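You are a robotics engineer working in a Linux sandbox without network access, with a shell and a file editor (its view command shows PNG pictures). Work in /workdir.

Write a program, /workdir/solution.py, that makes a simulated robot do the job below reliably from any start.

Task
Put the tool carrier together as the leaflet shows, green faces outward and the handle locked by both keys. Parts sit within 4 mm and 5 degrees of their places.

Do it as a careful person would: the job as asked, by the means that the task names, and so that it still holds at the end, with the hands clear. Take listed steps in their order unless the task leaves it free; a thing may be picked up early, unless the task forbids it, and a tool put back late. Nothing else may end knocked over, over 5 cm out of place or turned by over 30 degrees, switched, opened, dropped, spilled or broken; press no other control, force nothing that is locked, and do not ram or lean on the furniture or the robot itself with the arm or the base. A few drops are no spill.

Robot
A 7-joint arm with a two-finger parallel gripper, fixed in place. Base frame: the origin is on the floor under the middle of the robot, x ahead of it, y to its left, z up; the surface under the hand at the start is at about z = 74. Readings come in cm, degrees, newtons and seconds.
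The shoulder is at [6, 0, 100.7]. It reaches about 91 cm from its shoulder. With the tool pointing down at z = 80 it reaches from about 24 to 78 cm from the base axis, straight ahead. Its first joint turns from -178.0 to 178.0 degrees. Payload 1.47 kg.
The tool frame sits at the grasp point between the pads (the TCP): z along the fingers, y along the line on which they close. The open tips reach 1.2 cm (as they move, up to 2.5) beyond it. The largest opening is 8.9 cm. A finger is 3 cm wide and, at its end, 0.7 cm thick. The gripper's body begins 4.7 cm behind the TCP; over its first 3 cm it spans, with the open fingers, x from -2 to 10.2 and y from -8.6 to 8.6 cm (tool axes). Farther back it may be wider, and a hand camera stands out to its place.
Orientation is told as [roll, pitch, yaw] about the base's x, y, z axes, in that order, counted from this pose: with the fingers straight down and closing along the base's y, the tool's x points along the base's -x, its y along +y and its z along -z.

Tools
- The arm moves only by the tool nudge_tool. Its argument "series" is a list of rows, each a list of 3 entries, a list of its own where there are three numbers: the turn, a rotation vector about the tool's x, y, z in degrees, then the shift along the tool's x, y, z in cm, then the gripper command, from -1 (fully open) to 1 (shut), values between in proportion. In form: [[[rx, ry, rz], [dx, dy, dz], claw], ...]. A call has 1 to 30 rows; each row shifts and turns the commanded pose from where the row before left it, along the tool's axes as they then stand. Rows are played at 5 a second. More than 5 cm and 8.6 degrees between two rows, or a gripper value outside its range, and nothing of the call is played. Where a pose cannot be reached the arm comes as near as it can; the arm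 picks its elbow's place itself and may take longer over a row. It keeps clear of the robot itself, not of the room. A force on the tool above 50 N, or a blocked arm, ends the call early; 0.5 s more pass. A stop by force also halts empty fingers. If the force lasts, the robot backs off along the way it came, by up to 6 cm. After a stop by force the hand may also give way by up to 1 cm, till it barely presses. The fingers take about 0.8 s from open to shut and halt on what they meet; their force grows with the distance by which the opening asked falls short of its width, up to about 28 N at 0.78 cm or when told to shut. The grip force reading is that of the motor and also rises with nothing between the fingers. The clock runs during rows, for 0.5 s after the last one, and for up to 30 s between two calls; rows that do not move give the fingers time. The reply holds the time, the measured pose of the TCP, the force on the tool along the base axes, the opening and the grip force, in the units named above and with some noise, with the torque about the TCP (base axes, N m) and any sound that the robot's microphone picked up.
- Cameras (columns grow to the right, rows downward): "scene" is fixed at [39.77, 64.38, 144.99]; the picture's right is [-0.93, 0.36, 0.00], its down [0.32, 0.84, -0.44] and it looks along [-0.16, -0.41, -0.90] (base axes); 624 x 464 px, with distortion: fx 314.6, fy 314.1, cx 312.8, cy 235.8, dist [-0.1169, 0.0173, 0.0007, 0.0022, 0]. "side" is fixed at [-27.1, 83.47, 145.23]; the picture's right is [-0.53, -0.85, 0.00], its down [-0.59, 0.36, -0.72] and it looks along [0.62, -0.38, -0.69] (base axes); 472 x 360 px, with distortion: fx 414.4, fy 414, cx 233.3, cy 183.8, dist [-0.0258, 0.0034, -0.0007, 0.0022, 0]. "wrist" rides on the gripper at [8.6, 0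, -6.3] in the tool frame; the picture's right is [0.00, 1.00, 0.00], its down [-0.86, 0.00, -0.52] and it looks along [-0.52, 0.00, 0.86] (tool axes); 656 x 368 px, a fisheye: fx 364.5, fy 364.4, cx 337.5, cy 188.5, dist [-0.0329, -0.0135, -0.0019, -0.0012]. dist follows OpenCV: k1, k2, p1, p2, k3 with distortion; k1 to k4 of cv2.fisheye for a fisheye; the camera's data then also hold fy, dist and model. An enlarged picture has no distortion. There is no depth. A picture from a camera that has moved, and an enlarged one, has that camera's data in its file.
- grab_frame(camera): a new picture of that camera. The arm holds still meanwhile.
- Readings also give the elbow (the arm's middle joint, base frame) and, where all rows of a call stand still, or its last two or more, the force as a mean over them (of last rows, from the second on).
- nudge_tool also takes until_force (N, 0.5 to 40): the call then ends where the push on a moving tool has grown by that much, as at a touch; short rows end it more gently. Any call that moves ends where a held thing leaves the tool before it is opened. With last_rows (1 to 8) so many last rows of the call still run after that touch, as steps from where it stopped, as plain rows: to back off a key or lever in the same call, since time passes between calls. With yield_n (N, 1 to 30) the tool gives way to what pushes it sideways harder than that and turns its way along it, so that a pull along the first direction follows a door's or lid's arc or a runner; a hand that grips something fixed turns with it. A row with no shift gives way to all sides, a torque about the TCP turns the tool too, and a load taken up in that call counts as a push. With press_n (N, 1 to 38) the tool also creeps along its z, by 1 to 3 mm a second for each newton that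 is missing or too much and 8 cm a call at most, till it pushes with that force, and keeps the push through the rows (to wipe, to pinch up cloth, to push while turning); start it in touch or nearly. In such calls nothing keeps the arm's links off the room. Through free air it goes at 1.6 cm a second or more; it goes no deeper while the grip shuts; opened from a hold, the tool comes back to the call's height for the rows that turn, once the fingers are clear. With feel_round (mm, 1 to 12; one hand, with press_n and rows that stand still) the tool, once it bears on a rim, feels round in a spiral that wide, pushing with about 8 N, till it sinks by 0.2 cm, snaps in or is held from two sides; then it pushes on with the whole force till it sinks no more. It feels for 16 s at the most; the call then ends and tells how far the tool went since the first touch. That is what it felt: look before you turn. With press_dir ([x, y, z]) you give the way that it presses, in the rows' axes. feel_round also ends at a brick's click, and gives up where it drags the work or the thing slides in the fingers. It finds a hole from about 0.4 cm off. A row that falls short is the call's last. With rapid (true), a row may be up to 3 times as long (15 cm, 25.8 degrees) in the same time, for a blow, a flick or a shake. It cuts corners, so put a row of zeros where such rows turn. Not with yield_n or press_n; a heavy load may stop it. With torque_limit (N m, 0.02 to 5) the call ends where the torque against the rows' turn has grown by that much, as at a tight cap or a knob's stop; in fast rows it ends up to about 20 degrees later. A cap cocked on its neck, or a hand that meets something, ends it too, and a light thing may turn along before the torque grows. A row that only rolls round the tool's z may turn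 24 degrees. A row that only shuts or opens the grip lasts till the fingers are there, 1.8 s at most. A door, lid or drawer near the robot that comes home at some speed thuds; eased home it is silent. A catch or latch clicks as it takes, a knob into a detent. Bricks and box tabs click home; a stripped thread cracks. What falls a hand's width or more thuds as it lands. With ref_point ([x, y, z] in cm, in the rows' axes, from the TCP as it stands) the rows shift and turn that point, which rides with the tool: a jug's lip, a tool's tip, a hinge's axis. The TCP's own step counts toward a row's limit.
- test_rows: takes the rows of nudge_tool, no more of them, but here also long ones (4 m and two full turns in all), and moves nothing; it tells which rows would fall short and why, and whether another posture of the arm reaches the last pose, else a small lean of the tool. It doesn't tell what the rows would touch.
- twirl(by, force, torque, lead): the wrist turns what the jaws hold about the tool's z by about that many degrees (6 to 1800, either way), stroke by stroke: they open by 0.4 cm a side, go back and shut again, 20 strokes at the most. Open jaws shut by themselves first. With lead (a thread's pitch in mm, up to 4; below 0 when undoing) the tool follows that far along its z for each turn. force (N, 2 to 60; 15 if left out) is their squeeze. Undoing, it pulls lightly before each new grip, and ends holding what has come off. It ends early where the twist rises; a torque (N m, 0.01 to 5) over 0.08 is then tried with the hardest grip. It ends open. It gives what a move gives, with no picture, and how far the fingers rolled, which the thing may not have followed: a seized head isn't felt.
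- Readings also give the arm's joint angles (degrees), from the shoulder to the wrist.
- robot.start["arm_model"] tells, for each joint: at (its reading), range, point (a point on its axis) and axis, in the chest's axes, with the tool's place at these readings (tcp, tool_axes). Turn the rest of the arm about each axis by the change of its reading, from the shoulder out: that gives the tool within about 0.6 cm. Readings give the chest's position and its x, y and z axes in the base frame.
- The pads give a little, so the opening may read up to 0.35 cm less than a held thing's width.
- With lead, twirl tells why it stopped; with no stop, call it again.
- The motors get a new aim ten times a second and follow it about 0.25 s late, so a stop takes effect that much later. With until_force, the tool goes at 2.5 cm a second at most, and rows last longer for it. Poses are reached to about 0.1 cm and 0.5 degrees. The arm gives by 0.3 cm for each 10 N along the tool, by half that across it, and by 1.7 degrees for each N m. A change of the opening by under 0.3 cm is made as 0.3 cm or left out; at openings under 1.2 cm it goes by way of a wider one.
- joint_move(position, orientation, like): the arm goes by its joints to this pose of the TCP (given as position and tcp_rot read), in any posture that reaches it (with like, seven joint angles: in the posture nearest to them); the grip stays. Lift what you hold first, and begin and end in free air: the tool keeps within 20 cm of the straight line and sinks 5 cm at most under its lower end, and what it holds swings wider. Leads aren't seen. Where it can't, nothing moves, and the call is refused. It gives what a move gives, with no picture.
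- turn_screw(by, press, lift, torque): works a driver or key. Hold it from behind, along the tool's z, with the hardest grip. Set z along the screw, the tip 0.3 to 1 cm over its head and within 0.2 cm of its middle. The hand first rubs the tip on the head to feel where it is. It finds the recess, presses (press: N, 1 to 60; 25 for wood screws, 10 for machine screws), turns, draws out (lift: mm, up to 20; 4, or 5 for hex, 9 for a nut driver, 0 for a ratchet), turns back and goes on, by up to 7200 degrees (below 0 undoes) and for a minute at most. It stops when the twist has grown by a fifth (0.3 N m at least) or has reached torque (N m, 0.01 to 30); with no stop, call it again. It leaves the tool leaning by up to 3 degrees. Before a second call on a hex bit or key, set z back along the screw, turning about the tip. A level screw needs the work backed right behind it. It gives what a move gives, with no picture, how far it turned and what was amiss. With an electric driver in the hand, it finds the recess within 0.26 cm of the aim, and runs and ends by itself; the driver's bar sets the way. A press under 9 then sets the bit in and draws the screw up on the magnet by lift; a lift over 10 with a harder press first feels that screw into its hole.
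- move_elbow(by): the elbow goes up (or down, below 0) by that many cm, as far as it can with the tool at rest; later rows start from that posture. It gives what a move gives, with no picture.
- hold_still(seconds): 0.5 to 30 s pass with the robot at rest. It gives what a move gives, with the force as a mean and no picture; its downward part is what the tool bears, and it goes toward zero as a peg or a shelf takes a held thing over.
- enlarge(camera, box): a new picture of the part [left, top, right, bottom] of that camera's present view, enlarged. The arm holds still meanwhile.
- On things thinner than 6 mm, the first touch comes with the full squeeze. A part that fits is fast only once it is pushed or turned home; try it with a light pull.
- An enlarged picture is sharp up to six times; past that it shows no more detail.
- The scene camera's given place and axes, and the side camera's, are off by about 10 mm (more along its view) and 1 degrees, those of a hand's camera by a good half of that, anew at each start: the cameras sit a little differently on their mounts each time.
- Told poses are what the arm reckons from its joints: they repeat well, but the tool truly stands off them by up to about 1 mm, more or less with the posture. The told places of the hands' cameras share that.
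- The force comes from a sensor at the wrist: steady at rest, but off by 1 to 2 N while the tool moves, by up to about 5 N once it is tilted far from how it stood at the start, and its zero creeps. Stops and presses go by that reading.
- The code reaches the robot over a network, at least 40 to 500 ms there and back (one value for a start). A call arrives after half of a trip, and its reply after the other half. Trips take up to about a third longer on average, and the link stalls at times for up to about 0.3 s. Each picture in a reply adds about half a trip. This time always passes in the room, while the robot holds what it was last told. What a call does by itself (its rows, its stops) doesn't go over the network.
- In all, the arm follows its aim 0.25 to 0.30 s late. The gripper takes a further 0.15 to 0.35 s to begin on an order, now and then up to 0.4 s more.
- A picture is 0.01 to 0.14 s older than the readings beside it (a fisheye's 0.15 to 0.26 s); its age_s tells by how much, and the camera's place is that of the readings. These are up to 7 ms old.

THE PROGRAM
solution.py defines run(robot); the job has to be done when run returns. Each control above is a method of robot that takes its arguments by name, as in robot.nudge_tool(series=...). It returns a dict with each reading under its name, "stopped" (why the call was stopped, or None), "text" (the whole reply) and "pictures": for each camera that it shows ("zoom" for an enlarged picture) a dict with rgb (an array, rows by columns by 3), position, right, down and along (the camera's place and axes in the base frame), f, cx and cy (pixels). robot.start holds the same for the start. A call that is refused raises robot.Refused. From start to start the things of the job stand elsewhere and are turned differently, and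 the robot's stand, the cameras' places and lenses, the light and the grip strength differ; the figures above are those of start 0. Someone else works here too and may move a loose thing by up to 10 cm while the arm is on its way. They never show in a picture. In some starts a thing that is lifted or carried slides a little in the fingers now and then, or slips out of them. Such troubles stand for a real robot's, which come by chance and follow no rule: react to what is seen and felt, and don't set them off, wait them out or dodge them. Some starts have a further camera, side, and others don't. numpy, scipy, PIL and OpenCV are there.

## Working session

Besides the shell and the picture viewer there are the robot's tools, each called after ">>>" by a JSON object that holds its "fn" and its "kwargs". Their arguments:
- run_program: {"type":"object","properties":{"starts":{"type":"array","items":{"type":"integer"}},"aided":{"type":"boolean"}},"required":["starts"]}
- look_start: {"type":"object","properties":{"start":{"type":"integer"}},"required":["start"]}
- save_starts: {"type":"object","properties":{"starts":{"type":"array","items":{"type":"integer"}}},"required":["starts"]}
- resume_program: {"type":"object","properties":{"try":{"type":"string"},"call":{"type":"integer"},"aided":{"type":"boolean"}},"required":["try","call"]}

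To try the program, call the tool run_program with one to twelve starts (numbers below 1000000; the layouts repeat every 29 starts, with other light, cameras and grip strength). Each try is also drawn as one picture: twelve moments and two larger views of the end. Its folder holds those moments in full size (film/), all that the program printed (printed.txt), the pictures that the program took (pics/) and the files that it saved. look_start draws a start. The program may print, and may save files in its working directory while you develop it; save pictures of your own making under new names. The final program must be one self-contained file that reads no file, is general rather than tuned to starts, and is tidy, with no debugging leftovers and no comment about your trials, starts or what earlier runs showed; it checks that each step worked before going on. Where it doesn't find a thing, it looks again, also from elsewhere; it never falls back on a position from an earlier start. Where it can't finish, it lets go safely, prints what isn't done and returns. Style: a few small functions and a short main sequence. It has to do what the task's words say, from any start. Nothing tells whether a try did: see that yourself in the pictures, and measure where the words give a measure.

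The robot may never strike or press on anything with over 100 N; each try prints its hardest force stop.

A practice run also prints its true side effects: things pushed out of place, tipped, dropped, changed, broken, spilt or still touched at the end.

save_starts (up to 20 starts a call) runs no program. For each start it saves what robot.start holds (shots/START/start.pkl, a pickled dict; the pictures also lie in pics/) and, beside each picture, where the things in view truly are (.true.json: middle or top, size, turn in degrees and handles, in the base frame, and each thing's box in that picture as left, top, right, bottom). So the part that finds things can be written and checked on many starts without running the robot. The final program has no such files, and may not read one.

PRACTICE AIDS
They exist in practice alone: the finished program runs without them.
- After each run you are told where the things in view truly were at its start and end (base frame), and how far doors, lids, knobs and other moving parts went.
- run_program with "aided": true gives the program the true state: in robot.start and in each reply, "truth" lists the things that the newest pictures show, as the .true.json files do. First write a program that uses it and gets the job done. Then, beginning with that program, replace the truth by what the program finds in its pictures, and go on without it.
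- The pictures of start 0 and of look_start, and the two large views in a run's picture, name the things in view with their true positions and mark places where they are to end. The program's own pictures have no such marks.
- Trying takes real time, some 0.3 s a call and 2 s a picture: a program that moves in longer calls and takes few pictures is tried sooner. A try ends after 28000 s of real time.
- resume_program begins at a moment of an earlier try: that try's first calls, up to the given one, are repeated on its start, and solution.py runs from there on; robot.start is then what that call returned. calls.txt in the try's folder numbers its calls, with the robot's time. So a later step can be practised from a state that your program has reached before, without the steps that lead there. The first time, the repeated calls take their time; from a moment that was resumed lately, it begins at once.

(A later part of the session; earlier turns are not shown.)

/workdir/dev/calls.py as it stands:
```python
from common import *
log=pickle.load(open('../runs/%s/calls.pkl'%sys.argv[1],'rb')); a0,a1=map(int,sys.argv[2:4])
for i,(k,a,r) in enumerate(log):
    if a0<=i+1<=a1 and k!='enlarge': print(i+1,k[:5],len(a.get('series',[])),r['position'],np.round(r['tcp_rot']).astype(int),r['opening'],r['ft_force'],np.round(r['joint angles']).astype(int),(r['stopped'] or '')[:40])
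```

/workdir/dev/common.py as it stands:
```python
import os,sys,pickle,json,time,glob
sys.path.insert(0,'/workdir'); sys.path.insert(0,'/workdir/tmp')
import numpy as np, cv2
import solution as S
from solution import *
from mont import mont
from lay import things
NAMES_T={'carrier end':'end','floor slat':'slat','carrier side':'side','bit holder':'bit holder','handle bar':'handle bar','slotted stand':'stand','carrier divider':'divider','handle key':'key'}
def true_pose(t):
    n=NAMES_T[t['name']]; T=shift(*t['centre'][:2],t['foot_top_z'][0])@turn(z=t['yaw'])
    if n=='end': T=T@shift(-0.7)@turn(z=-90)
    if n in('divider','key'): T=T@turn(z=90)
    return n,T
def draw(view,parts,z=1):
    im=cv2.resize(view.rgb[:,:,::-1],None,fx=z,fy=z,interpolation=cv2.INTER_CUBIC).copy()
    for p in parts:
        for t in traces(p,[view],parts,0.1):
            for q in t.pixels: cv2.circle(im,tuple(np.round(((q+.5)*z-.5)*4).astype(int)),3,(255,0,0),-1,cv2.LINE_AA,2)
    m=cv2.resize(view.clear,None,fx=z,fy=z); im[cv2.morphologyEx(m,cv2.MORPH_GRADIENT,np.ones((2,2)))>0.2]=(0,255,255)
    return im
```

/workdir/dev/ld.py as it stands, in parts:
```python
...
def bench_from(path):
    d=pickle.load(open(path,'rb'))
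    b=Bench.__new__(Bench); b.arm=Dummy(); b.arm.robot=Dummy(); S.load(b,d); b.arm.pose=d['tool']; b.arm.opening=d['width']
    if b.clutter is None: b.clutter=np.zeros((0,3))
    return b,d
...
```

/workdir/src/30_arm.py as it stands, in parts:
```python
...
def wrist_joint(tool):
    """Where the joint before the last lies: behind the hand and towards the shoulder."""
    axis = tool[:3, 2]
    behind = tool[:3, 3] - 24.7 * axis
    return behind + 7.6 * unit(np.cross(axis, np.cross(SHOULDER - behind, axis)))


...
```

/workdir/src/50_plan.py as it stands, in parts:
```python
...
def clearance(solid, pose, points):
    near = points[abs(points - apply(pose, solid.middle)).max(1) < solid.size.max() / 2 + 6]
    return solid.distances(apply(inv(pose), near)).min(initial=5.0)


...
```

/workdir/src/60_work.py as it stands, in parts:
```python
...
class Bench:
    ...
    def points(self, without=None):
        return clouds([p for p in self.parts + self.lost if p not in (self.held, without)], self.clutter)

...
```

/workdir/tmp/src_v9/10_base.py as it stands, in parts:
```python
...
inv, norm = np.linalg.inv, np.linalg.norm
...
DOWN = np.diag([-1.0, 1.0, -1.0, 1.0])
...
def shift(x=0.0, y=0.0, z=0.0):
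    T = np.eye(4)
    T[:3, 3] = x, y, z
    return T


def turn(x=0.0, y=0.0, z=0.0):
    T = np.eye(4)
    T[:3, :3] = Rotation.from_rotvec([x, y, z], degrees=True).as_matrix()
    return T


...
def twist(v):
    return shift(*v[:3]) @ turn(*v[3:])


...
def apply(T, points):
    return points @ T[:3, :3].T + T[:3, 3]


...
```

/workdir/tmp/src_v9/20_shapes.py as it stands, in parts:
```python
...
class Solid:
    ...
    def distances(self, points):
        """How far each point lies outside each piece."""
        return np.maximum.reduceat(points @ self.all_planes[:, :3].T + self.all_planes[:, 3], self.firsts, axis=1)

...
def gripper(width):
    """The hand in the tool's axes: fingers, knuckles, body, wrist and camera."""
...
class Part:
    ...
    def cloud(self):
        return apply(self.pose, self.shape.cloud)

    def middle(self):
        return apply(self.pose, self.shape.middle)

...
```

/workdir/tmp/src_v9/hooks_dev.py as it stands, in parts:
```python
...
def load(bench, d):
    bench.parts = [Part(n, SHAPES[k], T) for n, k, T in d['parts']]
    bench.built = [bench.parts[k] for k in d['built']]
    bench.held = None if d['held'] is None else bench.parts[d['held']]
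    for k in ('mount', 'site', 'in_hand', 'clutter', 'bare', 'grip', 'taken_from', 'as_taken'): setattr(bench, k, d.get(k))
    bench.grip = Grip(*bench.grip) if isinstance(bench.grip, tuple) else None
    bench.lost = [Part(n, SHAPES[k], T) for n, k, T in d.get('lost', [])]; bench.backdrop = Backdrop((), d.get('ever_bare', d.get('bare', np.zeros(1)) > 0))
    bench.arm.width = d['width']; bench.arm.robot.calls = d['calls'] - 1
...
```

```bash
cd /workdir/dev; python3 calls.py 054_start43 345 364; grep -n "" ../runs/054_start43/log.txt | grep -v -E "refit|   go|confirm" | sed -n 1,175p | cut -c1-190
```

```text
346 nudge 5 [55.36, 25.34, 79.5] [   0   45 -100] 8.44 [-1.3, -1.4, 0.3] [  25   26   -8  120   82   43 -130] 
348 nudge 9 [55.81, 28.22, 76.68] [   0   45 -100] 8.44 [-1.5, -1.6, 0.3] [  26   32   -6  116   86   40 -132] 
349 nudge 1 [55.81, 28.21, 76.7] [   0   45 -100] 6.41 [-1.0, -1.4, 0.1] [  26   32   -6  116   86   40 -132] 
350 nudge 5 [55.78, 28.17, 79.2] [   0   45 -100] 6.41 [-1.3, -1.3, -0.6] [  26   28   -6  118   83   40 -129] 
351 nudge 29 [56.96, 19.01, 90.1] [  0 -45 152] 6.41 [1.1, -2.4, -1.7] [ 20  54 -23  55  41 115  30] 
353 nudge 7 [56.94, 19.1, 87.13] [  0 -45 152] 6.41 [1.0, -2.1, -1.8] [ 20  55 -23  57  40 111  28] 
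354 nudge 2 [56.96, 19.06, 86.41] [  0 -45 152] 6.41 [1.0, -2.3, -1.7] [ 20  56 -23  58  40 111  28] 
355 nudge 7 [56.97, 19.06, 85.71] [  0 -45 152] 6.41 [0.7, -2.4, 0.1] [ 20  56 -23  58  40 110  28] stopped in row 7: the force on the tool 
356 nudge 1 [56.96, 19.05, 85.7] [  0 -45 152] 6.41 [0.8, -2.5, -0.7] [ 20  56 -23  58  40 110  28] 
357 nudge 1 [56.96, 19.05, 85.7] [  0 -45 152] 6.55 [1.0, -2.2, -0.7] [ 20  56 -23  58  40 110  28] 
358 nudge 1 [56.96, 19.06, 85.7] [  0 -45 152] 6.97 [0.8, -2.3, -0.8] [ 20  56 -23  58  40 110  28] 
359 nudge 1 [56.96, 19.05, 85.7] [  0 -45 152] 7.56 [0.7, -2.4, -0.8] [ 20  56 -23  58  40 110  28] 
360 nudge 3 [58.21, 18.37, 87.08] [  0 -45 152] 7.56 [0.6, -1.8, -1.0] [ 17  59 -22  50  40 114  30] 
361 nudge 3 [59.65, 17.22, 89.24] [  0 -45 152] 7.56 [1.0, -2.1, -0.6] [ 12  65 -20  35  41 121  34] 
362 nudge 26 [55.55, 25.35, 97.98] [   4  -37 -120] 3.17 [1.6, 0.6, 0.0] [ 44  56 -21  35  -6 120 -37] stopped in row 25: the force on the tool
363 nudge 11 [53.65, 24.44, 102.59] [   4  -36 -120] 3.17 [1.9, 0.2, -0.6] [ 45  48 -22  41  -8 121 -37] 
364 nudge 4 [50.53, 22.86, 110.01] [   4  -36 -120] 3.17 [2.2, 0.0, -0.5] [ 46  42 -22  39 -11 129 -40] 
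2:   elbow [32.2, 11.7, -24.9, 92.1, 7.4, 46.4, -4.6] [ 69.97  11.27 111.19]
3:   elbow [12.5, 11.7, -25.2, 92.1, 7.5, 46.4, -4.5] [ 69.94 -11.3  111.16]
4:   elbow [-10.9, 11.4, -21.4, 92.1, 6.4, 46.4, -3.9] [ 62.22 -32.47 111.15]
5:   elbow [-31.7, 11.4, -20.6, 92.1, 6.4, 46.5, -4.0] [ 47.78 -49.7  111.11]
6:   elbow [66.1, -2.8, 1.7, 95.1, -14.1, 87.2, 88.8] [ 28.83  40.56 112.75]
7:tour 1 call 40
8:detect side [(0.91), (0.93)]
9:detect end [(0.87), (0.89)]
10:detect stand [(0.86)]
11:detect stand []
16:detect slat [(0.91), (0.81), (0.92)]
17:detect handle bar [(0.83)]
18:detect bit holder [(0.86)]
19:detect divider []
20:mount [ 0.01 -0.07  0.73 -0.17  0.22 -0.17] 14 missing []
21:== state 0 call 40 time 84.10 cpu 11
22:site 3.55 10.28 [37.65 44.37] 164.50 0
23:site 4.95 12.04 [35.87 47.37] 147.77 0
24:ends [((10.3), (0.0)), ((12.0), (0.0))]
25:pick end 0.00 [ 0.    0.   13.53] [-0. -0.  1.] 3.40 0 [ 60.45  65.99  87.51 -35.72   0.    -0.02]
26:  sight end [ 0.1   0.06 -0.   -0.    0.   -0.01]
27:  there end 0.88 #1
29:  there end 0.88 #2
31:  grip 1.40 1.40 [-0.1  0.2  0.1]
34:  measure 0.90 [ 0.1  -0.07 -0.01 -0.16 -0.13 -0.04] carrier  #3
38:  lower [-0.04  0.04  0.08  0.04 -0.01  0.17] [-0.3 -0.4  1. ]
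42:  inspect end 0.81 moved [-0.06 -0.05  0.   -0.02 -0.    0.29] off [-0.  0.  0. -0.  0. -0.] #4
43:== state 1 call 59 time 142.50 cpu 17
44:pick end 0.00 [ 0.    0.   13.53] [ 0. -0.  1.] 3.40 0 [ 23.03  64.8   87.51 -64.75   0.01  -0.02]
45:  sight end [ 0.03  0.08 -0.   -0.02  0.   -0.04]
46:  there end 0.85 #5
48:  there end 0.85 #6
50:  grip 1.40 1.40 [ 0.   0.  -0.1]
54:  measure 0.84 [ 0.08  0.14 -0.    0.07  0.03 -0.03] carrier [-0.02  0.03  0.    0.    0.    0.01] #7
58:  lower [-0.04 -0.05  0.05  0.06  0.03  0.18] [-0.2  0.4  0.4]
62:   also end 0.83 moved [ 0.02  0.03 -0.   -0.   -0.   -0.01] off [ 0.   -0.17  0.   -0.02 -0.    0.26]
63:  inspect end 0.88 moved [-0.08 -0.04 -0.   -0.04  0.    0.19] off [ 0.   -0.17 -0.01 -0.03  0.    0.44] #8
64:== state 2 call 79 time 187.10 cpu 18
65:true_end [-0.08 -0.03  0.   -0.04  0.    0.18]
66:pick slat 0.13 [4.18 0.   3.04] [ 0. -0.  1.] 5.00 0 [  26.24   50.66   77.03 -141.07    6.91   -8.56]
67:  sight slat [ 0.02  0.08 -0.01 -0.    0.    0.04]
68:  there slat 0.85 #9
70:  there slat 0.86 #10
72:  grip 3.01 3.00 [-1.  -0.1  0.8]
75:  measure 0.50 [ 0.13 -0.    0.03 -0.   -0.29  0.03] carrier [-0.02 -0.04  0.    0.    0.   -0.23] #11
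78:  lower [-0.02 -0.    0.13 -0.1   0.21  0.01] [-0.5  0.3  0. ]
80:  measure 0.30 [ 0.06 -0.02  0.01  0.   -0.15  0.04] carrier [ 0.02 -0.02 -0.   -0.   -0.   -0.  ] #12
83:   STOP 96 stopped in row 13: the force on the tool changed by as much as was asked; the commanded po
85:  lower [ 0.02 -0.04  0.71 -0.    0.35  0.24] [-0.4  0.4 -0.1]
89:   also end 0.80 moved [-0.03 -0.03 -0.   -0.01 -0.01  0.27] off [-0.   -0.17  0.   -0.03 -0.01  0.32]
90:   also end 0.87 moved [ 0.1   0.02 -0.01 -0.01  0.01  0.18] off [-0.   -0.17 -0.01 -0.03  0.01  0.41]
91:  inspect slat 0.79 moved [ 0.11  0.04 -0.01  0.01 -0.    0.09] off [-0.08 -0.11 -0.   -0.01  0.   -0.12] #13
93:== state 3 call 104 time 249.80 cpu 19
94:pick slat 0.63 [4.18 0.   3.49] [ 0. -0.  1.] 5.00 0 [  14.58   54.51   77.47 -124.84    9.03   -6.28]
95:  sight slat [-0.03  0.08 -0.01 -0.    0.   -0.25]
96:  there slat 0.83 #14
98:  there slat 0.86 #15
100:  grip 3.01 3.00 [-0.9 -0.2  0.5]
103:  measure 0.79 [ 0.09  0.09  0.03  0.01 -0.13 -0.05] carrier [-0.02 -0.06  0.   -0.    0.   -0.02] #16
106:  lower [ 0.01  0.02 -0.2   0.1  -0.03  0.18] [-0.2  0.3 -0.2]
108:  measure 0.76 [ 0.07  0.06  0.02  0.   -0.11 -0.04] carrier [ 0.07  0.03  0.   -0.    0.    0.04] #17
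112:  lower [ 0.01 -0.07  0.01  0.1  -0.01  0.16] [-0.5  0.3  0. ]
117:   also end 0.77 moved [-0.02 -0.06  0.   -0.03  0.   -0.05] off [ 0.   -0.16  0.   -0.06 -0.01  0.28]
118:   also end 0.86 moved [ 0.01  0.07 -0.   -0.03 -0.   -0.01] off [-0.   -0.16 -0.01 -0.06  0.01  0.41]
119:   also slat 0.75 moved [ 0.06 -0.19 -0.   -0.   -0.   -0.04] off [-0.09  0.06 -0.   -0.01  0.01 -0.16]
120:  inspect slat 0.79 moved [ 0.21 -0.09 -0.   -0.   -0.    0.33] off [-0.15  0.07 -0.    0.    0.    0.35] #18
122:== state 4 call 130 time 313.30 cpu 20
123:pick slat 0.86 [-4.18  0.    3.49] [-0.  0.  1.] 3.90 0 [35.98 58.59 77.48  6.49 -1.24 10.93]
124:  sight slat [-0.08 -0.01 -0.   -0.   -0.    0.01]
125:  there slat 0.85 #19
127:  there slat 0.83 #20
129:  grip 3.01 3.00 [ 0.4 -0.1  0.2]
132:  measure 0.73 [ 0.1   0.01  0.03  0.   -0.2   0.03] carrier [-0.05 -0.03  0.   -0.   -0.   -0.07] #21
135:  lower [-0.1  -0.03 -0.04 -0.    0.1  -0.12] [-0.1  0.3 -0.2]
137:  measure 0.71 [ 0.11  0.    0.04  0.   -0.15  0.02] carrier [ 0.05  0.03  0.   -0.    0.    0.03] #22
141:  lower [ 0.07  0.03 -0.   -0.    0.05 -0.16] [-0.2  0.5  0. ]
146:   also end 0.75 moved [-0.01 -0.    0.   -0.07 -0.01  0.1 ] off [ 0.   -0.18  0.   -0.13 -0.02  0.35]
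147:   also end 0.86 moved [ 0.02 -0.03  0.    0.01  0.01  0.06] off [ 0.   -0.18 -0.01 -0.05  0.02  0.44]
148:   also slat 0.81 moved [-0.   -0.02  0.    0.01 -0.    0.32] off [-0.1   0.07 -0.   -0.01  0.01  0.13]
149:   also slat 0.82 moved [-0.    0.08  0.    0.01 -0.   -0.31] off [-0.16 -0.02 -0.   -0.01  0.01 -0.06]
150:  inspect slat 0.76 moved [ 0.13 -0.04  0.   -0.01  0.    0.08] off [ 0.12 -0.06 -0.   -0.01  0.    0.05] #23
152:== state 5 call 154 time 367.40 cpu 21
153:true_end [-0.12 -0.35  0.03 -0.18  0.    0.09]
156:  grip 1.40 1.40 [-0.4  0.   0. ]
162:   also end 0.77 moved [ 0.01 -0.03 -0.   -0.05  0.01  0.02] off [ 0.    0.03  0.   -0.18 -0.01  0.02]
163:   also end 0.86 moved [-0.01  0.09 -0.   -0.06 -0.01 -0.07] off [ 0.    0.03 -0.04  0.07  0.01 -0.07]
164:   also slat 0.85 moved [ 0.07 -0.04 -0.   -0.01 -0.01  0.26] off [-0.    0.06 -0.   -0.01  0.02  0.04]
165:   also slat 0.86 moved [ 0.07 -0.04 -0.   -0.01 -0.01  0.28] off [-0.   -0.03 -0.   -0.    0.02 -0.14]
166:  inspect slat 0.76 moved [-0.06  0.04 -0.    0.01  0.01  0.18] off [ 0.01 -0.07  0.    0.    0.01 -0.09] #24
167:true_end [-0.01  0.06  0.01 -0.11 -0.   -0.08]
168:push_slat 4.55
169:pick side 0.22 [0.   0.   5.68] [ 0. -0.  1.] 3.20 0 [ 71.46  60.98  79.64 161.91  -0.     0.  ]
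170:  sight side [-0.06  0.1   0.   -0.   -0.   -0.04]
171:  there side 0.90 #25
173:  there side 0.87 #26
175:  grip 1.21 1.20 [-0.4  0.2  0. ]
177:   STOP 176 stopped in row 7: the held thing left the tool; the commanded pose is now the measured one
178:   SOUND 176 est position: [0.02, 0.02, 100.7]
179:chest axes: [[1.0, 0.0, 0.0], [0.0, 1.0, 0.0], [0.0, 0.0, 1.0]]
180:heard: thud
181:stopped in row 7: the held thing left the tool; the commanded pose is now the measured one
182:TROUBLE 5 the side slipped out of the fingers
183:== state T1 call 176 time 414.70 cpu 23
186:   elbow [-52.7, 11.2, 17.5, 92.1, -5.4, 46.3, 3.7] [ 57.82 -39.14 111.24]
187:   elbow [23.0, -3.0, 2.6, 95.2, -13.8, 87.0, 88.4] [ 50.15  14.76 112.77]
188:tour 2 call 214
190:carrier [(0.87), (0.86), (0.84), (0.82), (0.84)]
199:detect side [(0.28), (0.3), (0.27), (0.29), (0.23), (0.19), (0.22), (0.14), (0.27), (0.18), (0.2), (0.0), (0.13), (0.17), (0.19), (0.01), (0.19), (0.15), (0.18), (0.14), (0.21)]
200:   elbow [80.5, 39.6, -8.2, 59.9, -3.8, 85.1, 115.7] [25.09 60.48 97.22]
201:   elbow [73.7, 39.4, 3.6, 60.1, 7.2, 84.4, -113.3] [17.87 62.62 97.27]
202:hunt [('side', (0.55))]
203:hunt [('side', (0.88))]
204:mount [-0.01 -0.04  0.74 -0.13  0.25 -0.17] 14 missing []
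205:  STOCK side [20.65 64.58 75.66] [ 0.01 -0.94  0.34] err 0.00 tilt 70.10 70.10
206:  STOCK side [21.28 60.97 75.79] [ 0.   -0.91  0.42] err 0.00 tilt 65.08 65.08
208:   also end 0.79 moved [-0.01  0.02  0.01 -0.02 -0.01  0.27] off [-0.    0.03  0.   -0.14 -0.02 -0.03]
209:   also end 0.83 moved [-0.   -0.05  0.01 -0.05  0.01  0.07] off [-0.    0.03 -0.04  0.02  0.02 -0.08]
210:   also slat 0.85 moved [-0.03  0.    0.01  0.01  0.    0.09] off [-0.01  0.06 -0.   -0.02  0.02  0.02]
211:   also slat 0.85 moved [-0.03 -0.01  0.01  0.01  0.    0.15] off [-0.01 -0.03  0.   -0.01  0.01 -0.12]
212:  inspect slat 0.77 moved [ 0.02 -0.02  0.01 -0.01 -0.    0.16] off [ 0.   -0.08  0.   -0.01  0.01 -0.11] #27
214:== state 5 call 234 time 586.30 cpu 89
215:true_end [ 0.01  0.06  0.01 -0.12  0.   -0.05]
216:push_slat 4.55
217:parking side 12.17
218:pick side 2.45 [-0.11 -2.15  3.2 ] [ 0.   -0.91  0.42] 8.40 0 [ 75.26  62.31  77.74 148.19  13.89 -25.41]
219:  unwind [48.3, 20.0, 24.2, 120.5, 17.8, 18.2, -170.9] ((1.5086688388046665), (2.8365203527674763))
221:   elbow [44.2, 3.3, 23.5, 102.9, 19.5, 51.7, -165.2] [ 23.85  55.89 108.73]
222:  sight side [ 0.14  0.04  0.12 -0.   -0.12  0.05]
223:  there side 0.88 #28
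225:  there side 0.88 #29
227:  grip 6.41 6.40 [-0.9 -1.1  0. ]
231:  measure 0.82 [ 0.   -0.05  0.06 -0.01 -0.02 -0.07] carrier [-0.04  0.01 -0.   -0.   -0.    0.02] #30
235:  lower [ 0.06 -0.12  0.01  0.28  0.02 -0.06] [-1.1  0.2  1.7]
238:parking side 12.27
239:pick side 1.40 [-0.11 -1.9   3.2 ] [ 0.01 -0.94  0.34] 8.40 0 [ 76.79  65.79  77.45 147.32   9.02 -23.22]
240:  sight side [ 0.24  0.04  0.15 -0.    0.14 -0.05]
241:  there side 0.59 #31
243:  there side 0.27 #32
244:TROUBLE 5 the side is not where it was
245:== state T2 call 259 time 666.30 cpu 102
248:   elbow [90.6, 10.9, -4.1, 91.9, 1.6, 46.4, -1.0] [  9.4   64.9  111.12]
249:   elbow [22.7, 11.0, -17.6, 92.5, 5.2, 46.0, -3.2] [ 70.4    7.83 111.14]
250:   elbow [-48.6, 11.3, 17.6, 91.8, -5.6, 46.8, 3.4] [ 60.42 -35.35 111.19]
251:   elbow [24.7, -2.8, 5.0, 94.9, -13.7, 87.3, 88.3] [ 48.96  17.89 112.84]
252:   elbow [67.0, 5.7, 7.5, 85.2, 13.4, 88.6, -87.8] [ 14.21  49.93 112.72]
253:   elbow [-22.0, 5.8, 6.2, 85.0, 13.8, 88.9, -88.2] [ 55.91  -8.14 112.74]
254:tour 3 call 301
256:carrier [(0.74), (0.83), (0.85), (0.83), (0.86)]
265:detect side [(0.21), (0.18), (0.18), (0.2), (0.11), (0.17), (0.08), (0.28), (0.18), (0.19), (0.17)]
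266:detect handle bar [(0.31), (0.01), (0.01), (0.0), (0.31), (0.01), (0.15), (0.07), (0.07), (0.08), (0.05)]
267:   elbow [86.2, 46.4, -11.6, 49.6, -1.5, 87.0, 101.5] [20.79 64.37 96.96]
268:   elbow [78.8, 46.8, 3.6, 47.2, 5.6, 91.9, -124.9] [13.26 64.34 97.25]
269:hunt [('side', (0.89)), ('handle bar', (0.64))]
270:hunt [('handle bar', (0.85))]
271:mount [ 0.02 -0.01  0.71 -0.09  0.21 -0.17] 14 missing []
272:  STOCK side [55.9  28.48 74.59] [ 0. -1. -0.] err 0.00 tilt 90.00 90.00
273:  STOCK side [20.64 64.58 75.85] [-0.02  0.94  0.35] err 0.00 tilt 69.76 69.76
274:   elbow [48.1, 12.1, 5.9, 95.1, -7.5, 64.7, 37.3] [ 41.89  44.78 102.32]
276:   also end 0.83 moved [-0.02  0.02  0.   -0.11 -0.01  0.11] off [-0.   -0.11  0.   -0.03 -0.05 -5.13]
277:   also end 0.83 moved [ 0.02 -0.04  0.   -0.08  0.01 -0.09] off [ 0.   -0.11 -0.04  0.    0.04 -2.97]
278:   also slat 0.84 moved [ 0.01  0.01  0.    0.01 -0.01  0.08] off [ 0.12 -0.02  0.   -0.03  0.01  0.03]
279:   also slat 0.82 moved [-0.03 -0.01  0.    0.01 -0.01  0.08] off [-0.04 -0.12  0.01 -0.03  0.01  0.  ]
280:  inspect slat 0.77 moved [ 0.01  0.01  0.   -0.01  0.01 -0.01] off [ 0.34 -0.11  0.   -0.02  0.   -0.07] #33
282:== state 5 call 322 time 850.10 cpu 173
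283:true_end [ 1.68 -0.14 -0.03 -0.03 -0.01  2.16]
286:  grip 1.40 1.40 [-0.3 -0.2  0.1]
288:   STOP 328 stopped in row 3: the force on the tool changed by as much as was asked; the commanded pos
293:   also end 0.79 moved [-0.01 -0.03  0.01 -0.05 -0.    0.07] off [-0.    0.    0.   -0.08 -0.05  0.09]
294:   also end 0.82 moved [-0.    0.04  0.   -0.04  0.    0.24] off [ 0.    0.   -0.01 -0.01  0.05  0.27]
295:   also slat 0.25 moved [ 0.03  0.11  0.    0.   -0.01  0.26] off [ 0.02  0.72 -0.   -0.04  0.02  5.45]
296:   also slat 0.25 moved [ 0.07  0.05  0.    0.   -0.01  0.85] off [-0.03  0.67  0.   -0.03  0.02  6.01]
297:  inspect slat 0.28 moved [-0.1  -0.09  0.   -0.    0.01  0.61] off [-0.06  0.65 -0.   -0.02  0.01  5.69] #34
298:true_end [-0.03  0.01  0.01 -0.09  0.    0.18]
299:push_slat 4.71
303:   also end 0.83 moved [ 0.03 -0.01  0.01 -0.03 -0.    0.06] off [-0.   -0.    0.   -0.11 -0.06  0.08]
```

```bash
cd /workdir/dev; python3 calls.py 054_start43 232 266; cat snap.py | head -30; cat ld.py
```

```text
233 nudge 18 [37.71, 41.25, 100.29] [  0  28 -91] 8.87 [-0.9, -0.8, -0.1] [ 70  -6 -23 125  24  42 -58] 
235 nudge 30 [23.06, 56.77, 86.58] [ 23 -15  41] 8.44 [-1.4, 5.3, 16.7] [  48   20   24  120   18   18 -171] 
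236 nudge 8 [23.8, 55.89, 108.73] [ 26 -14  40] 8.35 [-1.0, -1.1, -0.5] [  33    4   35  103   18   51 -164] 
237 joint 0 [23.85, 55.89, 108.73] [ 26 -14  40] 8.35 [-1.0, -1.0, -0.4] [  44    3   24  103   20   52 -165] 
238 nudge 15 [22.99, 56.6, 86.25] [ 23 -14  41] 8.44 [-1.3, 4.5, 14.4] [  48   20   24  121   19   18 -172] 
240 nudge 5 [22.07, 58.37, 80.28] [ 28 -13  40] 8.35 [-0.9, -1.1, -0.3] [  38   34   35  119    6    8 -164] 
242 nudge 8 [21.83, 60.39, 77.71] [ 26 -14  40] 8.35 [-1.1, -1.0, -0.1] [  42   40   32  114   -4    8 -156] 
243 nudge 1 [21.84, 60.42, 77.76] [ 26 -14  40] 6.41 [-0.9, -1.1, 0.0] [  42   40   31  114   -4    8 -155] 
244 nudge 5 [21.79, 60.42, 80.19] [ 26 -14  40] 6.41 [-0.9, -1.2, -1.1] [  41   36   33  115   -4   10 -155] 
245 nudge 30 [38.9, 44.35, 99.16] [ -11   19 -119] 6.41 [-1.3, -0.5, -1.1] [ 24   4  25 114  17  46 -24] 
246 nudge 30 [55.92, 28.44, 81.11] [  0 -15  80] 6.41 [-1.2, -0.2, -1.1] [ 21  26   7 112  16  34 114] 
247 nudge 2 [55.84, 28.41, 81.09] [  0 -15  80] 6.41 [-1.0, -0.1, -1.0] [ 21  26   7 112  16  34 114] 
249 nudge 7 [55.81, 28.42, 78.16] [  0 -15  80] 6.41 [-1.0, 0.1, -0.6] [ 21  30   7 112  17  30 112] 
250 nudge 2 [55.8, 28.42, 77.47] [  0 -15  80] 6.41 [-1.2, -0.1, -0.9] [ 21  31   7 112  17  29 112] 
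251 nudge 7 [55.82, 28.52, 76.73] [  0 -15  80] 6.41 [-1.1, 0.2, 1.7] [ 20  32   7 112  18  29 112] 
252 nudge 1 [55.8, 28.51, 76.72] [  0 -15  80] 7.6 [-1.1, -0.1, -0.2] [ 20  32   7 112  18  28 112] 
253 nudge 3 [55.7, 27.95, 78.58] [  0 -15  80] 7.6 [-1.1, -0.2, -0.3] [ 20  29   7 113  18  31 112] 
254 nudge 3 [55.51, 27.17, 81.39] [  0 -15  80] 7.6 [-1.0, 0.1, -0.2] [ 20  25   6 114  17  34 112] 
255 nudge 30 [37.89, 44.64, 97.19] [  -6   18 -110] 8.41 [-1.3, -0.2, -0.4] [ 26   5  26 116  13  44 -28] 
256 nudge 29 [21.69, 60.56, 85.32] [ 21 -14  41] 8.41 [-1.1, -0.8, -0.1] [  37   32   38  112  -18   21 -141] 
258 nudge 5 [21.34, 62.68, 81.03] [ 21 -14  41] 8.41 [-1.0, -0.7, 0.0] [  43   39   33  107  -22   18 -138] 
260 nudge 10 [21.34, 62.65, 85.52] [ 21 -14  41] 8.41 [-0.9, -0.4, -0.4] [  41   34   36  107  -18   23 -140] 
261 nudge 8 [21.45, 62.68, 110.0] [ 21 -14  41] 8.44 [-1.0, -0.8, 0.2] [  35   21   48   84   -8   58 -144] 
262 nudge 1 [21.44, 62.67, 109.96] [ 21 -14  41] 8.87 [-1.0, -0.7, -0.3] [  35   21   48   84   -8   58 -143] 
263 nudge 27 [9.38, 64.89, 111.15] [  0  31 -93] 8.87 [-1.3, -0.8, -0.2] [ 59  12  31  92 -10  47   6] 
264 joint 0 [9.4, 64.9, 111.12] [  0  31 -93] 8.87 [-1.0, -0.7, -0.3] [91 11 -4 92  2 46 -1] 
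266 nudge 14 [31.28, 59.72, 111.19] [   0   31 -113] 8.87 [-1.3, -0.4, 0.3] [ 76  11 -11  92   3  46  -2] 
from common import *
def unpack(d,mount):
    T=d['told']
    return View(dict(rgb=cv2.imdecode(d['jpg'],1),f=d['f'],cx=d['c'][0],cy=d['c'][1],right=T[:3,0],down=T[:3,1],along=T[:3,2],position=T[:3,3]),d['opening'],mount)
def mkparts(d): return [Part(n,SHAPES[k],T) for n,k,T in d['parts']]
def load_snap(run,k):
    d=pickle.load(open(f'/workdir/runs/{run}/snap{k:03d}.pkl','rb'))
    return d,unpack(d,d['mount']),mkparts(d)
if __name__=='__main__':
    ims=[]
    for k in map(int,sys.argv[2:]):
        d,v,parts=load_snap(sys.argv[1],abs(k)); v=v if k>0 else unpack(d['other'],d['mount']); im=draw(v,parts); cv2.putText(im,str(k),(5,25),0,1,(0,0,255),2); ims.append(im)
    mont(ims,min(3,len(ims)),'../tmp/m.png')
def back(v,pose,px,axis,val):
    T=inv(pose)@v.pose; r=T[:3,:3]@np.r_[(np.array(px)-v.centre)/v.focus,1]; o=T[:3,3]
    return o+r*(val-o[axis])/r[axis]
def profile(v,pose,y,z,xs):
    """colour steps along the part's x at given y,z"""
    P=apply(pose,np.c_[xs,np.full(len(xs),y),np.full(len(xs),z)])
    c=sum(sample(v.smooth,v.pixels(P+d*pose[:3,1])) for d in (-.1,0,.1))/3
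    g=norm(np.gradient(c,axis=0),axis=1); k=np.where((g==ndimage.maximum_filter1d(g,7))&(g>0.25*np.percentile(g,98)))[0]
    return [(round(float(xs[i]),2),round(float(g[i]),2)) for i in k]
import sys,pickle; sys.path.insert(0,'/workdir')
from solution import *
import solution as S
class Dummy: pass
def bench_from(path):
    d=pickle.load(open(path,'rb'))
    b=Bench.__new__(Bench); b.arm=Dummy(); b.arm.robot=Dummy(); S.load(b,d); b.arm.pose=d['tool']; b.arm.opening=d['width']
    if b.clutter is None: b.clutter=np.zeros((0,3))
    return b,d
def unpack(p,mount):
    T=p['told']; rgb=cv2.imdecode(p['jpg'],1)
    return View(dict(rgb=rgb,f=p['f'],cx=p['c'][0],cy=p['c'][1],position=T[:3,3],right=T[:3,0],down=T[:3,1],along=T[:3,2]),p['opening'],mount)
np.set_printoptions(precision=2,suppress=True,linewidth=150)
```

```bash
cd /workdir/dev; grep -n "" ../runs/054_start43/log.txt | grep -v -E "refit|   go|confirm" | sed -n 175,225p | cut -c1-190; cat > t_hit.py <<'E'
from ld import *
b,d=bench_from('../runs/054_start43/stateT3.pkl')
log=pickle.load(open('../runs/054_start43/calls.pkl','rb'))
k,a,r=log[361]; print(r['text'][-700:])
def pose(r):
    lean = Rotation.from_euler("xyz", r["tcp_rot"], degrees=True).as_rotvec(degrees=True)
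    return shift(*r["position"]) @ turn(*lean) @ DOWN
T=pose(log[360][2])
for p in b.parts: print(p.name, p.middle(), p.pose[2,:3])
for i,row in enumerate(a['series']):
    T=T@twist(np.r_[row[1],row[0]])
    g=gripper(3.2)
    best=min(((g.distances(apply(inv(T),p.cloud())).min(),p.name,g.distances(apply(inv(T),p.cloud())).min(0).argmin()) for p in b.parts))
    print(i+1,T[:3,3],best, clearance(g,T,b.clutter), norm(b.points()-wrist_joint(T),axis=1).min())
E
python3 t_hit.py
```

```text
303:   also end 0.83 moved [ 0.03 -0.01  0.01 -0.03 -0.    0.06] off [-0.   -0.    0.   -0.11 -0.06  0.08]
304:   also end 0.79 moved [ 0.   -0.01  0.01 -0.05  0.   -0.19] off [ 0.   -0.   -0.02 -0.06  0.06  0.  ]
305:   also slat 0.41 moved [ 0.03  0.07  0.01  0.   -0.   -0.64] off [ 0.    0.66 -0.   -0.04  0.02  4.74]
306:   also slat 0.30 moved [-0.03  0.01  0.01  0.   -0.   -0.5 ] off [ 0.    0.67  0.   -0.03  0.02  5.42]
307:  inspect slat 0.27 moved [-0.08  0.02  0.01 -0.    0.   -0.03] off [-0.13  0.68 -0.   -0.03  0.01  5.57] #35
308:push_slat 4.63
309:parking side 5.65
310:pick side 0.94 [-0.31 -2.08  3.2 ] [ 0. -1. -0.] 8.40 0 [ 29.48  57.25  76.67  50.27  34.61 -28.76]
311:  sight side [-0.06  0.01  0.02  0.   -0.05 -0.  ]
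312:  there side 0.90 #36
314:  there side 0.92 #37
316:  grip 6.41 6.40 [-1.  -1.4  0.1]
320:  measure 0.89 [-0.01  0.04 -0.02 -0.04  0.33  0.01] carrier [ 0.11  0.05  0.    0.    0.   -0.11] #38
323:   STOP 355 stopped in row 7: the force on the tool changed by as much as was asked; the commanded pos
325:  lower [-0.17 -0.01  0.01 -0.11  0.03 -0.23] [ 0.7 -2.4  0.1]
328:parking side 1.36
329:pick side 0.90 [-0.77  0.    5.93] [-1.  0.  0.] 3.20 0 [ 23.99  55.12  86.17  38.18 -23.49  29.87]
330:   STOP 362 stopped in row 25: the force on the tool passed its limit at 70 N (the readings are from a
331:TROUBLE 5 stopped in row 25: the force on the tool passed its limit at 70 N (the readings 
332:== state T3 call 362 time 962.90 cpu 187
335:   elbow [38.6, 11.2, -20.8, 92.5, 6.3, 46.0, -3.8] [ 66.98  22.13 111.09]
336:   elbow [-4.6, 11.2, -17.3, 92.2, 5.2, 46.1, -3.1] [ 67.04 -22.18 111.13]
337:   elbow [-36.3, 11.9, -26.7, 92.0, 8.0, 46.6, -4.7] [ 38.41 -56.27 111.14]
338:   elbow [44.2, -2.8, 13.0, 94.9, -13.3, 87.2, 88.0] [ 35.63  35.98 112.8 ]
339:tour 4 call 402
341:carrier [(0.85), (0.83), (0.48), (0.46), (0.36)]
352:mount [-0.01 -0.07  0.69 -0.17  0.25 -0.19] 14 missing []
353:  STOCK side [55.11 20.15 85.4 ] [-1.  0.  0.] err 0.00 tilt 89.97 89.97
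354:  STOCK side [20.62 64.57 75.87] [-0.02  0.94  0.35] err 0.00 tilt 69.76 69.76
356:   also end 0.82 moved [-0.03 -0.   -0.01 -0.02 -0.    0.18] off [ 0.   -0.01  0.   -0.1  -0.06  0.11]
357:   also end 0.84 moved [ 0.01 -0.01 -0.01 -0.05  0.    0.01] off [ 0.   -0.01 -0.01 -0.05  0.06  0.29]
358:   also slat 0.86 moved [-0.01 -0.03 -0.01  0.    0.   -1.28] off [ 0.01  0.3  -0.   -0.04  0.02  0.37]
359:  inspect slat 0.84 moved [ 0.    0.05 -0.01  0.01  0.   -1.07] off [ 0.    0.2   0.01 -0.04  0.02  0.61] #39
361:== state 4 call 406 time 1066.30 cpu 194
362:parking slat inf
363:hemmed slat []
364:push slat [35.16 37.93 78.55] [1.   1.73 0.  ] [ 52.45  47.85  78.55 -82.45   0.     0.  ]
367:  pushed [36.19 39.7  78.6 ] [-0.8 -0.6 -0.3]
370:TROUBLE 4 the slat had to be pushed free
371:== state T4 call 411 time 1085.40 cpu 197
374:   elbow [91.3, 10.9, -8.3, 92.1, 2.8, 46.2, -2.0] [ 12.91  64.57 111.11]
375:   elbow [24.4, 10.5, -0.4, 92.8, -0.1, 45.6, 0.4] [ 65.26  26.36 111.02]
376:   elbow [-55.9, 10.4, -0.2, 92.5, 0.1, 46.0, 0.3] [ 42.22 -53.76 111.23]
377:   elbow [24.3, -2.7, 2.3, 94.8, -13.8, 87.2, 88.1] [ 49.96  15.54 112.82]
378:tour 5 call 451
380:carrier [(0.83), (0.83), (0.23), (0.27)]
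392:detect slat [(0.13), (0.08), (0.08), (0.16), (0.42), (0.4), (0.04), (0.31), (0.3), (0.09), (0.36), (0.02), (0.09), (0.01), (0.02), (0.05), (0.56), (0.5), (0.42), (0.46), (0.01), (0.11), 
393:   elbow [41.9, 16.1, 11.6, 99.5, 12.2, 58.9, -70.1] [37.45 48.3  96.62]
394:hunt [('slat', (0.84))]
395:hunt [('slat', (0.62))]
396:hunt [('slat', (0.4))]
time: 962.9
position: [55.55, 25.35, 97.98]
tcp_rot: [4.4, -36.7, -120.2]
ft_force: [1.6, 0.6, 0.0]
torque: [-0.04, 0.21, -0.12]
opening: 3.17
grasp_force: 0.1
joint angles: [43.5, 55.8, -21.4, 35.2, -6.4, 120.0, -36.7]
elbow: [26.91, 17.21, 113.1]
joints allow a turn about the tool's z of: [220.0, -140.0]
chest position: [0.01, 0.01, 100.7]
chest axes: [[1.0, 0.0, 0.0001], [0.0, 1.0, 0.0001], [-0.0001, -0.0001, 1.0]]
stops so far: 1, the hardest at 70 N
stopped in row 25: the force on the tool passed its limit at 70 N (the readings are from after the stop); the commanded pose is now the measured one
end [45.94 41.91 81.52] [ 0. -0.  1.]
end [29.31 46.25 81.51] [-0. -0.  1.]
stand [36.62 31.97 74.93] [0. 0. 1.]
divider [33.68 30.27 76.38] [0. 0. 1.]
divider [34.95 34.91 76.37] [ 0. -0.  1.]
key [42.11 27.96 77.28] [0. 0. 1.]
key [43.41 32.58 77.28] [0. 0. 1.]
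slat [37.46 43.45 75.92] [0. 0. 1.]
slat [36.83 40.5  75.92] [-0. -0.  1.]
slat [38.21 46.34 75.93] [0. 0. 1.]
bit holder [49.57 53.33 74.79] [-0.  0.  1.]
side [55.08 20.   85.4 ] [-1.  0.  0.]
side [20.64 64.58 75.85] [-0.02  0.94  0.35]
handle bar [17.05 66.13 75.09] [ 0. -0.  1.]
1 [58.83 16.95 92.42] (np.float64(0.9326364863836829), 'side', np.int64(4)) 5.0 24.81722107644718
2 [57.99 16.68 95.57] (np.float64(0.481055174521154), 'side', np.int64(4)) 5.0 26.717965434308336
3 [57.15 16.42 98.73] (np.float64(0.9313541208029448), 'side', np.int64(4)) 5.0 28.837589239872752
4 [ 56.31  16.15 101.89] (np.float64(2.720269976423219), 'side', np.int64(4)) 5.0 31.125618468708627
5 [ 56.31  16.15 101.89] (np.float64(2.720269976423219), 'side', np.int64(4)) 5.0 31.12561846870864
6 [ 56.31  16.15 101.89] (np.float64(2.720269976423219), 'side', np.int64(4)) 5.0 31.125618468708648
7 [ 56.06  16.76 101.88] (np.float64(2.2590786833912033), 'side', np.int64(4)) 5.0 30.931859182086942
8 [ 55.8   17.37 101.88] (np.float64(1.856040178903592), 'side', np.int64(4)) 5.0 30.79971546261704
9 [ 55.55  17.98 101.88] (np.float64(1.7000676282047578), 'side', np.int64(4)) 5.0 30.73448315804002
10 [ 55.3   18.59 101.88] (np.float64(1.671814602752073), 'side', np.int64(4)) 5.0 30.692375806975804
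11 [ 55.04  19.2  101.88] (np.float64(1.629715531518548), 'side', np.int64(4)) 5.0 30.603319548438915
12 [ 54.79  19.81 101.88] (np.float64(1.6250435524104403), 'side', np.int64(4)) 5.0 30.484289373826552
13 [ 54.53  20.42 101.88] (np.float64(1.5916165033539982), 'side', np.int64(0)) 5.0 30.365001302315605
14 [ 54.28  21.03 101.88] (np.float64(1.5959007233326843), 'side', np.int64(0)) 5.0 30.32937469149698
15 [ 54.02  21.64 101.88] (np.float64(1.566478055572374), 'side', np.int64(0)) 5.0 30.37718837825586
16 [ 53.77  22.25 101.88] (np.float64(1.6066956725770267), 'side', np.int64(0)) 5.0 30.43487438631966
17 [ 53.52  22.86 101.88] (np.float64(1.6021300758921995), 'side', np.int64(0)) 5.0 30.567140888252908
18 [ 53.26  23.47 101.87] (np.float64(1.5923388636772926), 'side', np.int64(0)) 5.0 30.778377910551978
19 [ 53.01  24.08 101.87] (np.float64(1.569907109119279), 'side', np.int64(0)) 5.0 31.063172268245733
20 [ 53.01  24.08 101.87] (np.float64(1.569907109119265), 'side', np.int64(0)) 5.0 31.063172268245733
21 [ 53.01  24.08 101.87] (np.float64(1.569907109119265), 'side', np.int64(0)) 5.0 31.063172268245708
22 [53.9  24.53 98.87] (np.float64(0.25443243998442444), 'side', np.int64(0)) 5.0 28.53467687249451
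23 [54.8  24.99 95.88] (np.float64(-0.7200405846601385), 'side', np.int64(1)) 5.0 26.127585968474285
24 [55.69 25.44 92.88] (np.float64(-0.2003895892137435), 'side', np.int64(1)) 5.0 23.882302616510277
25 [55.69 25.44 92.88] (np.float64(-0.2003895892137435), 'side', np.int64(1)) 5.0 23.882302616510277
26 [55.69 25.44 92.88] (np.float64(-0.2003895892137435), 'side', np.int64(1)) 5.0 23.88230261651028
```

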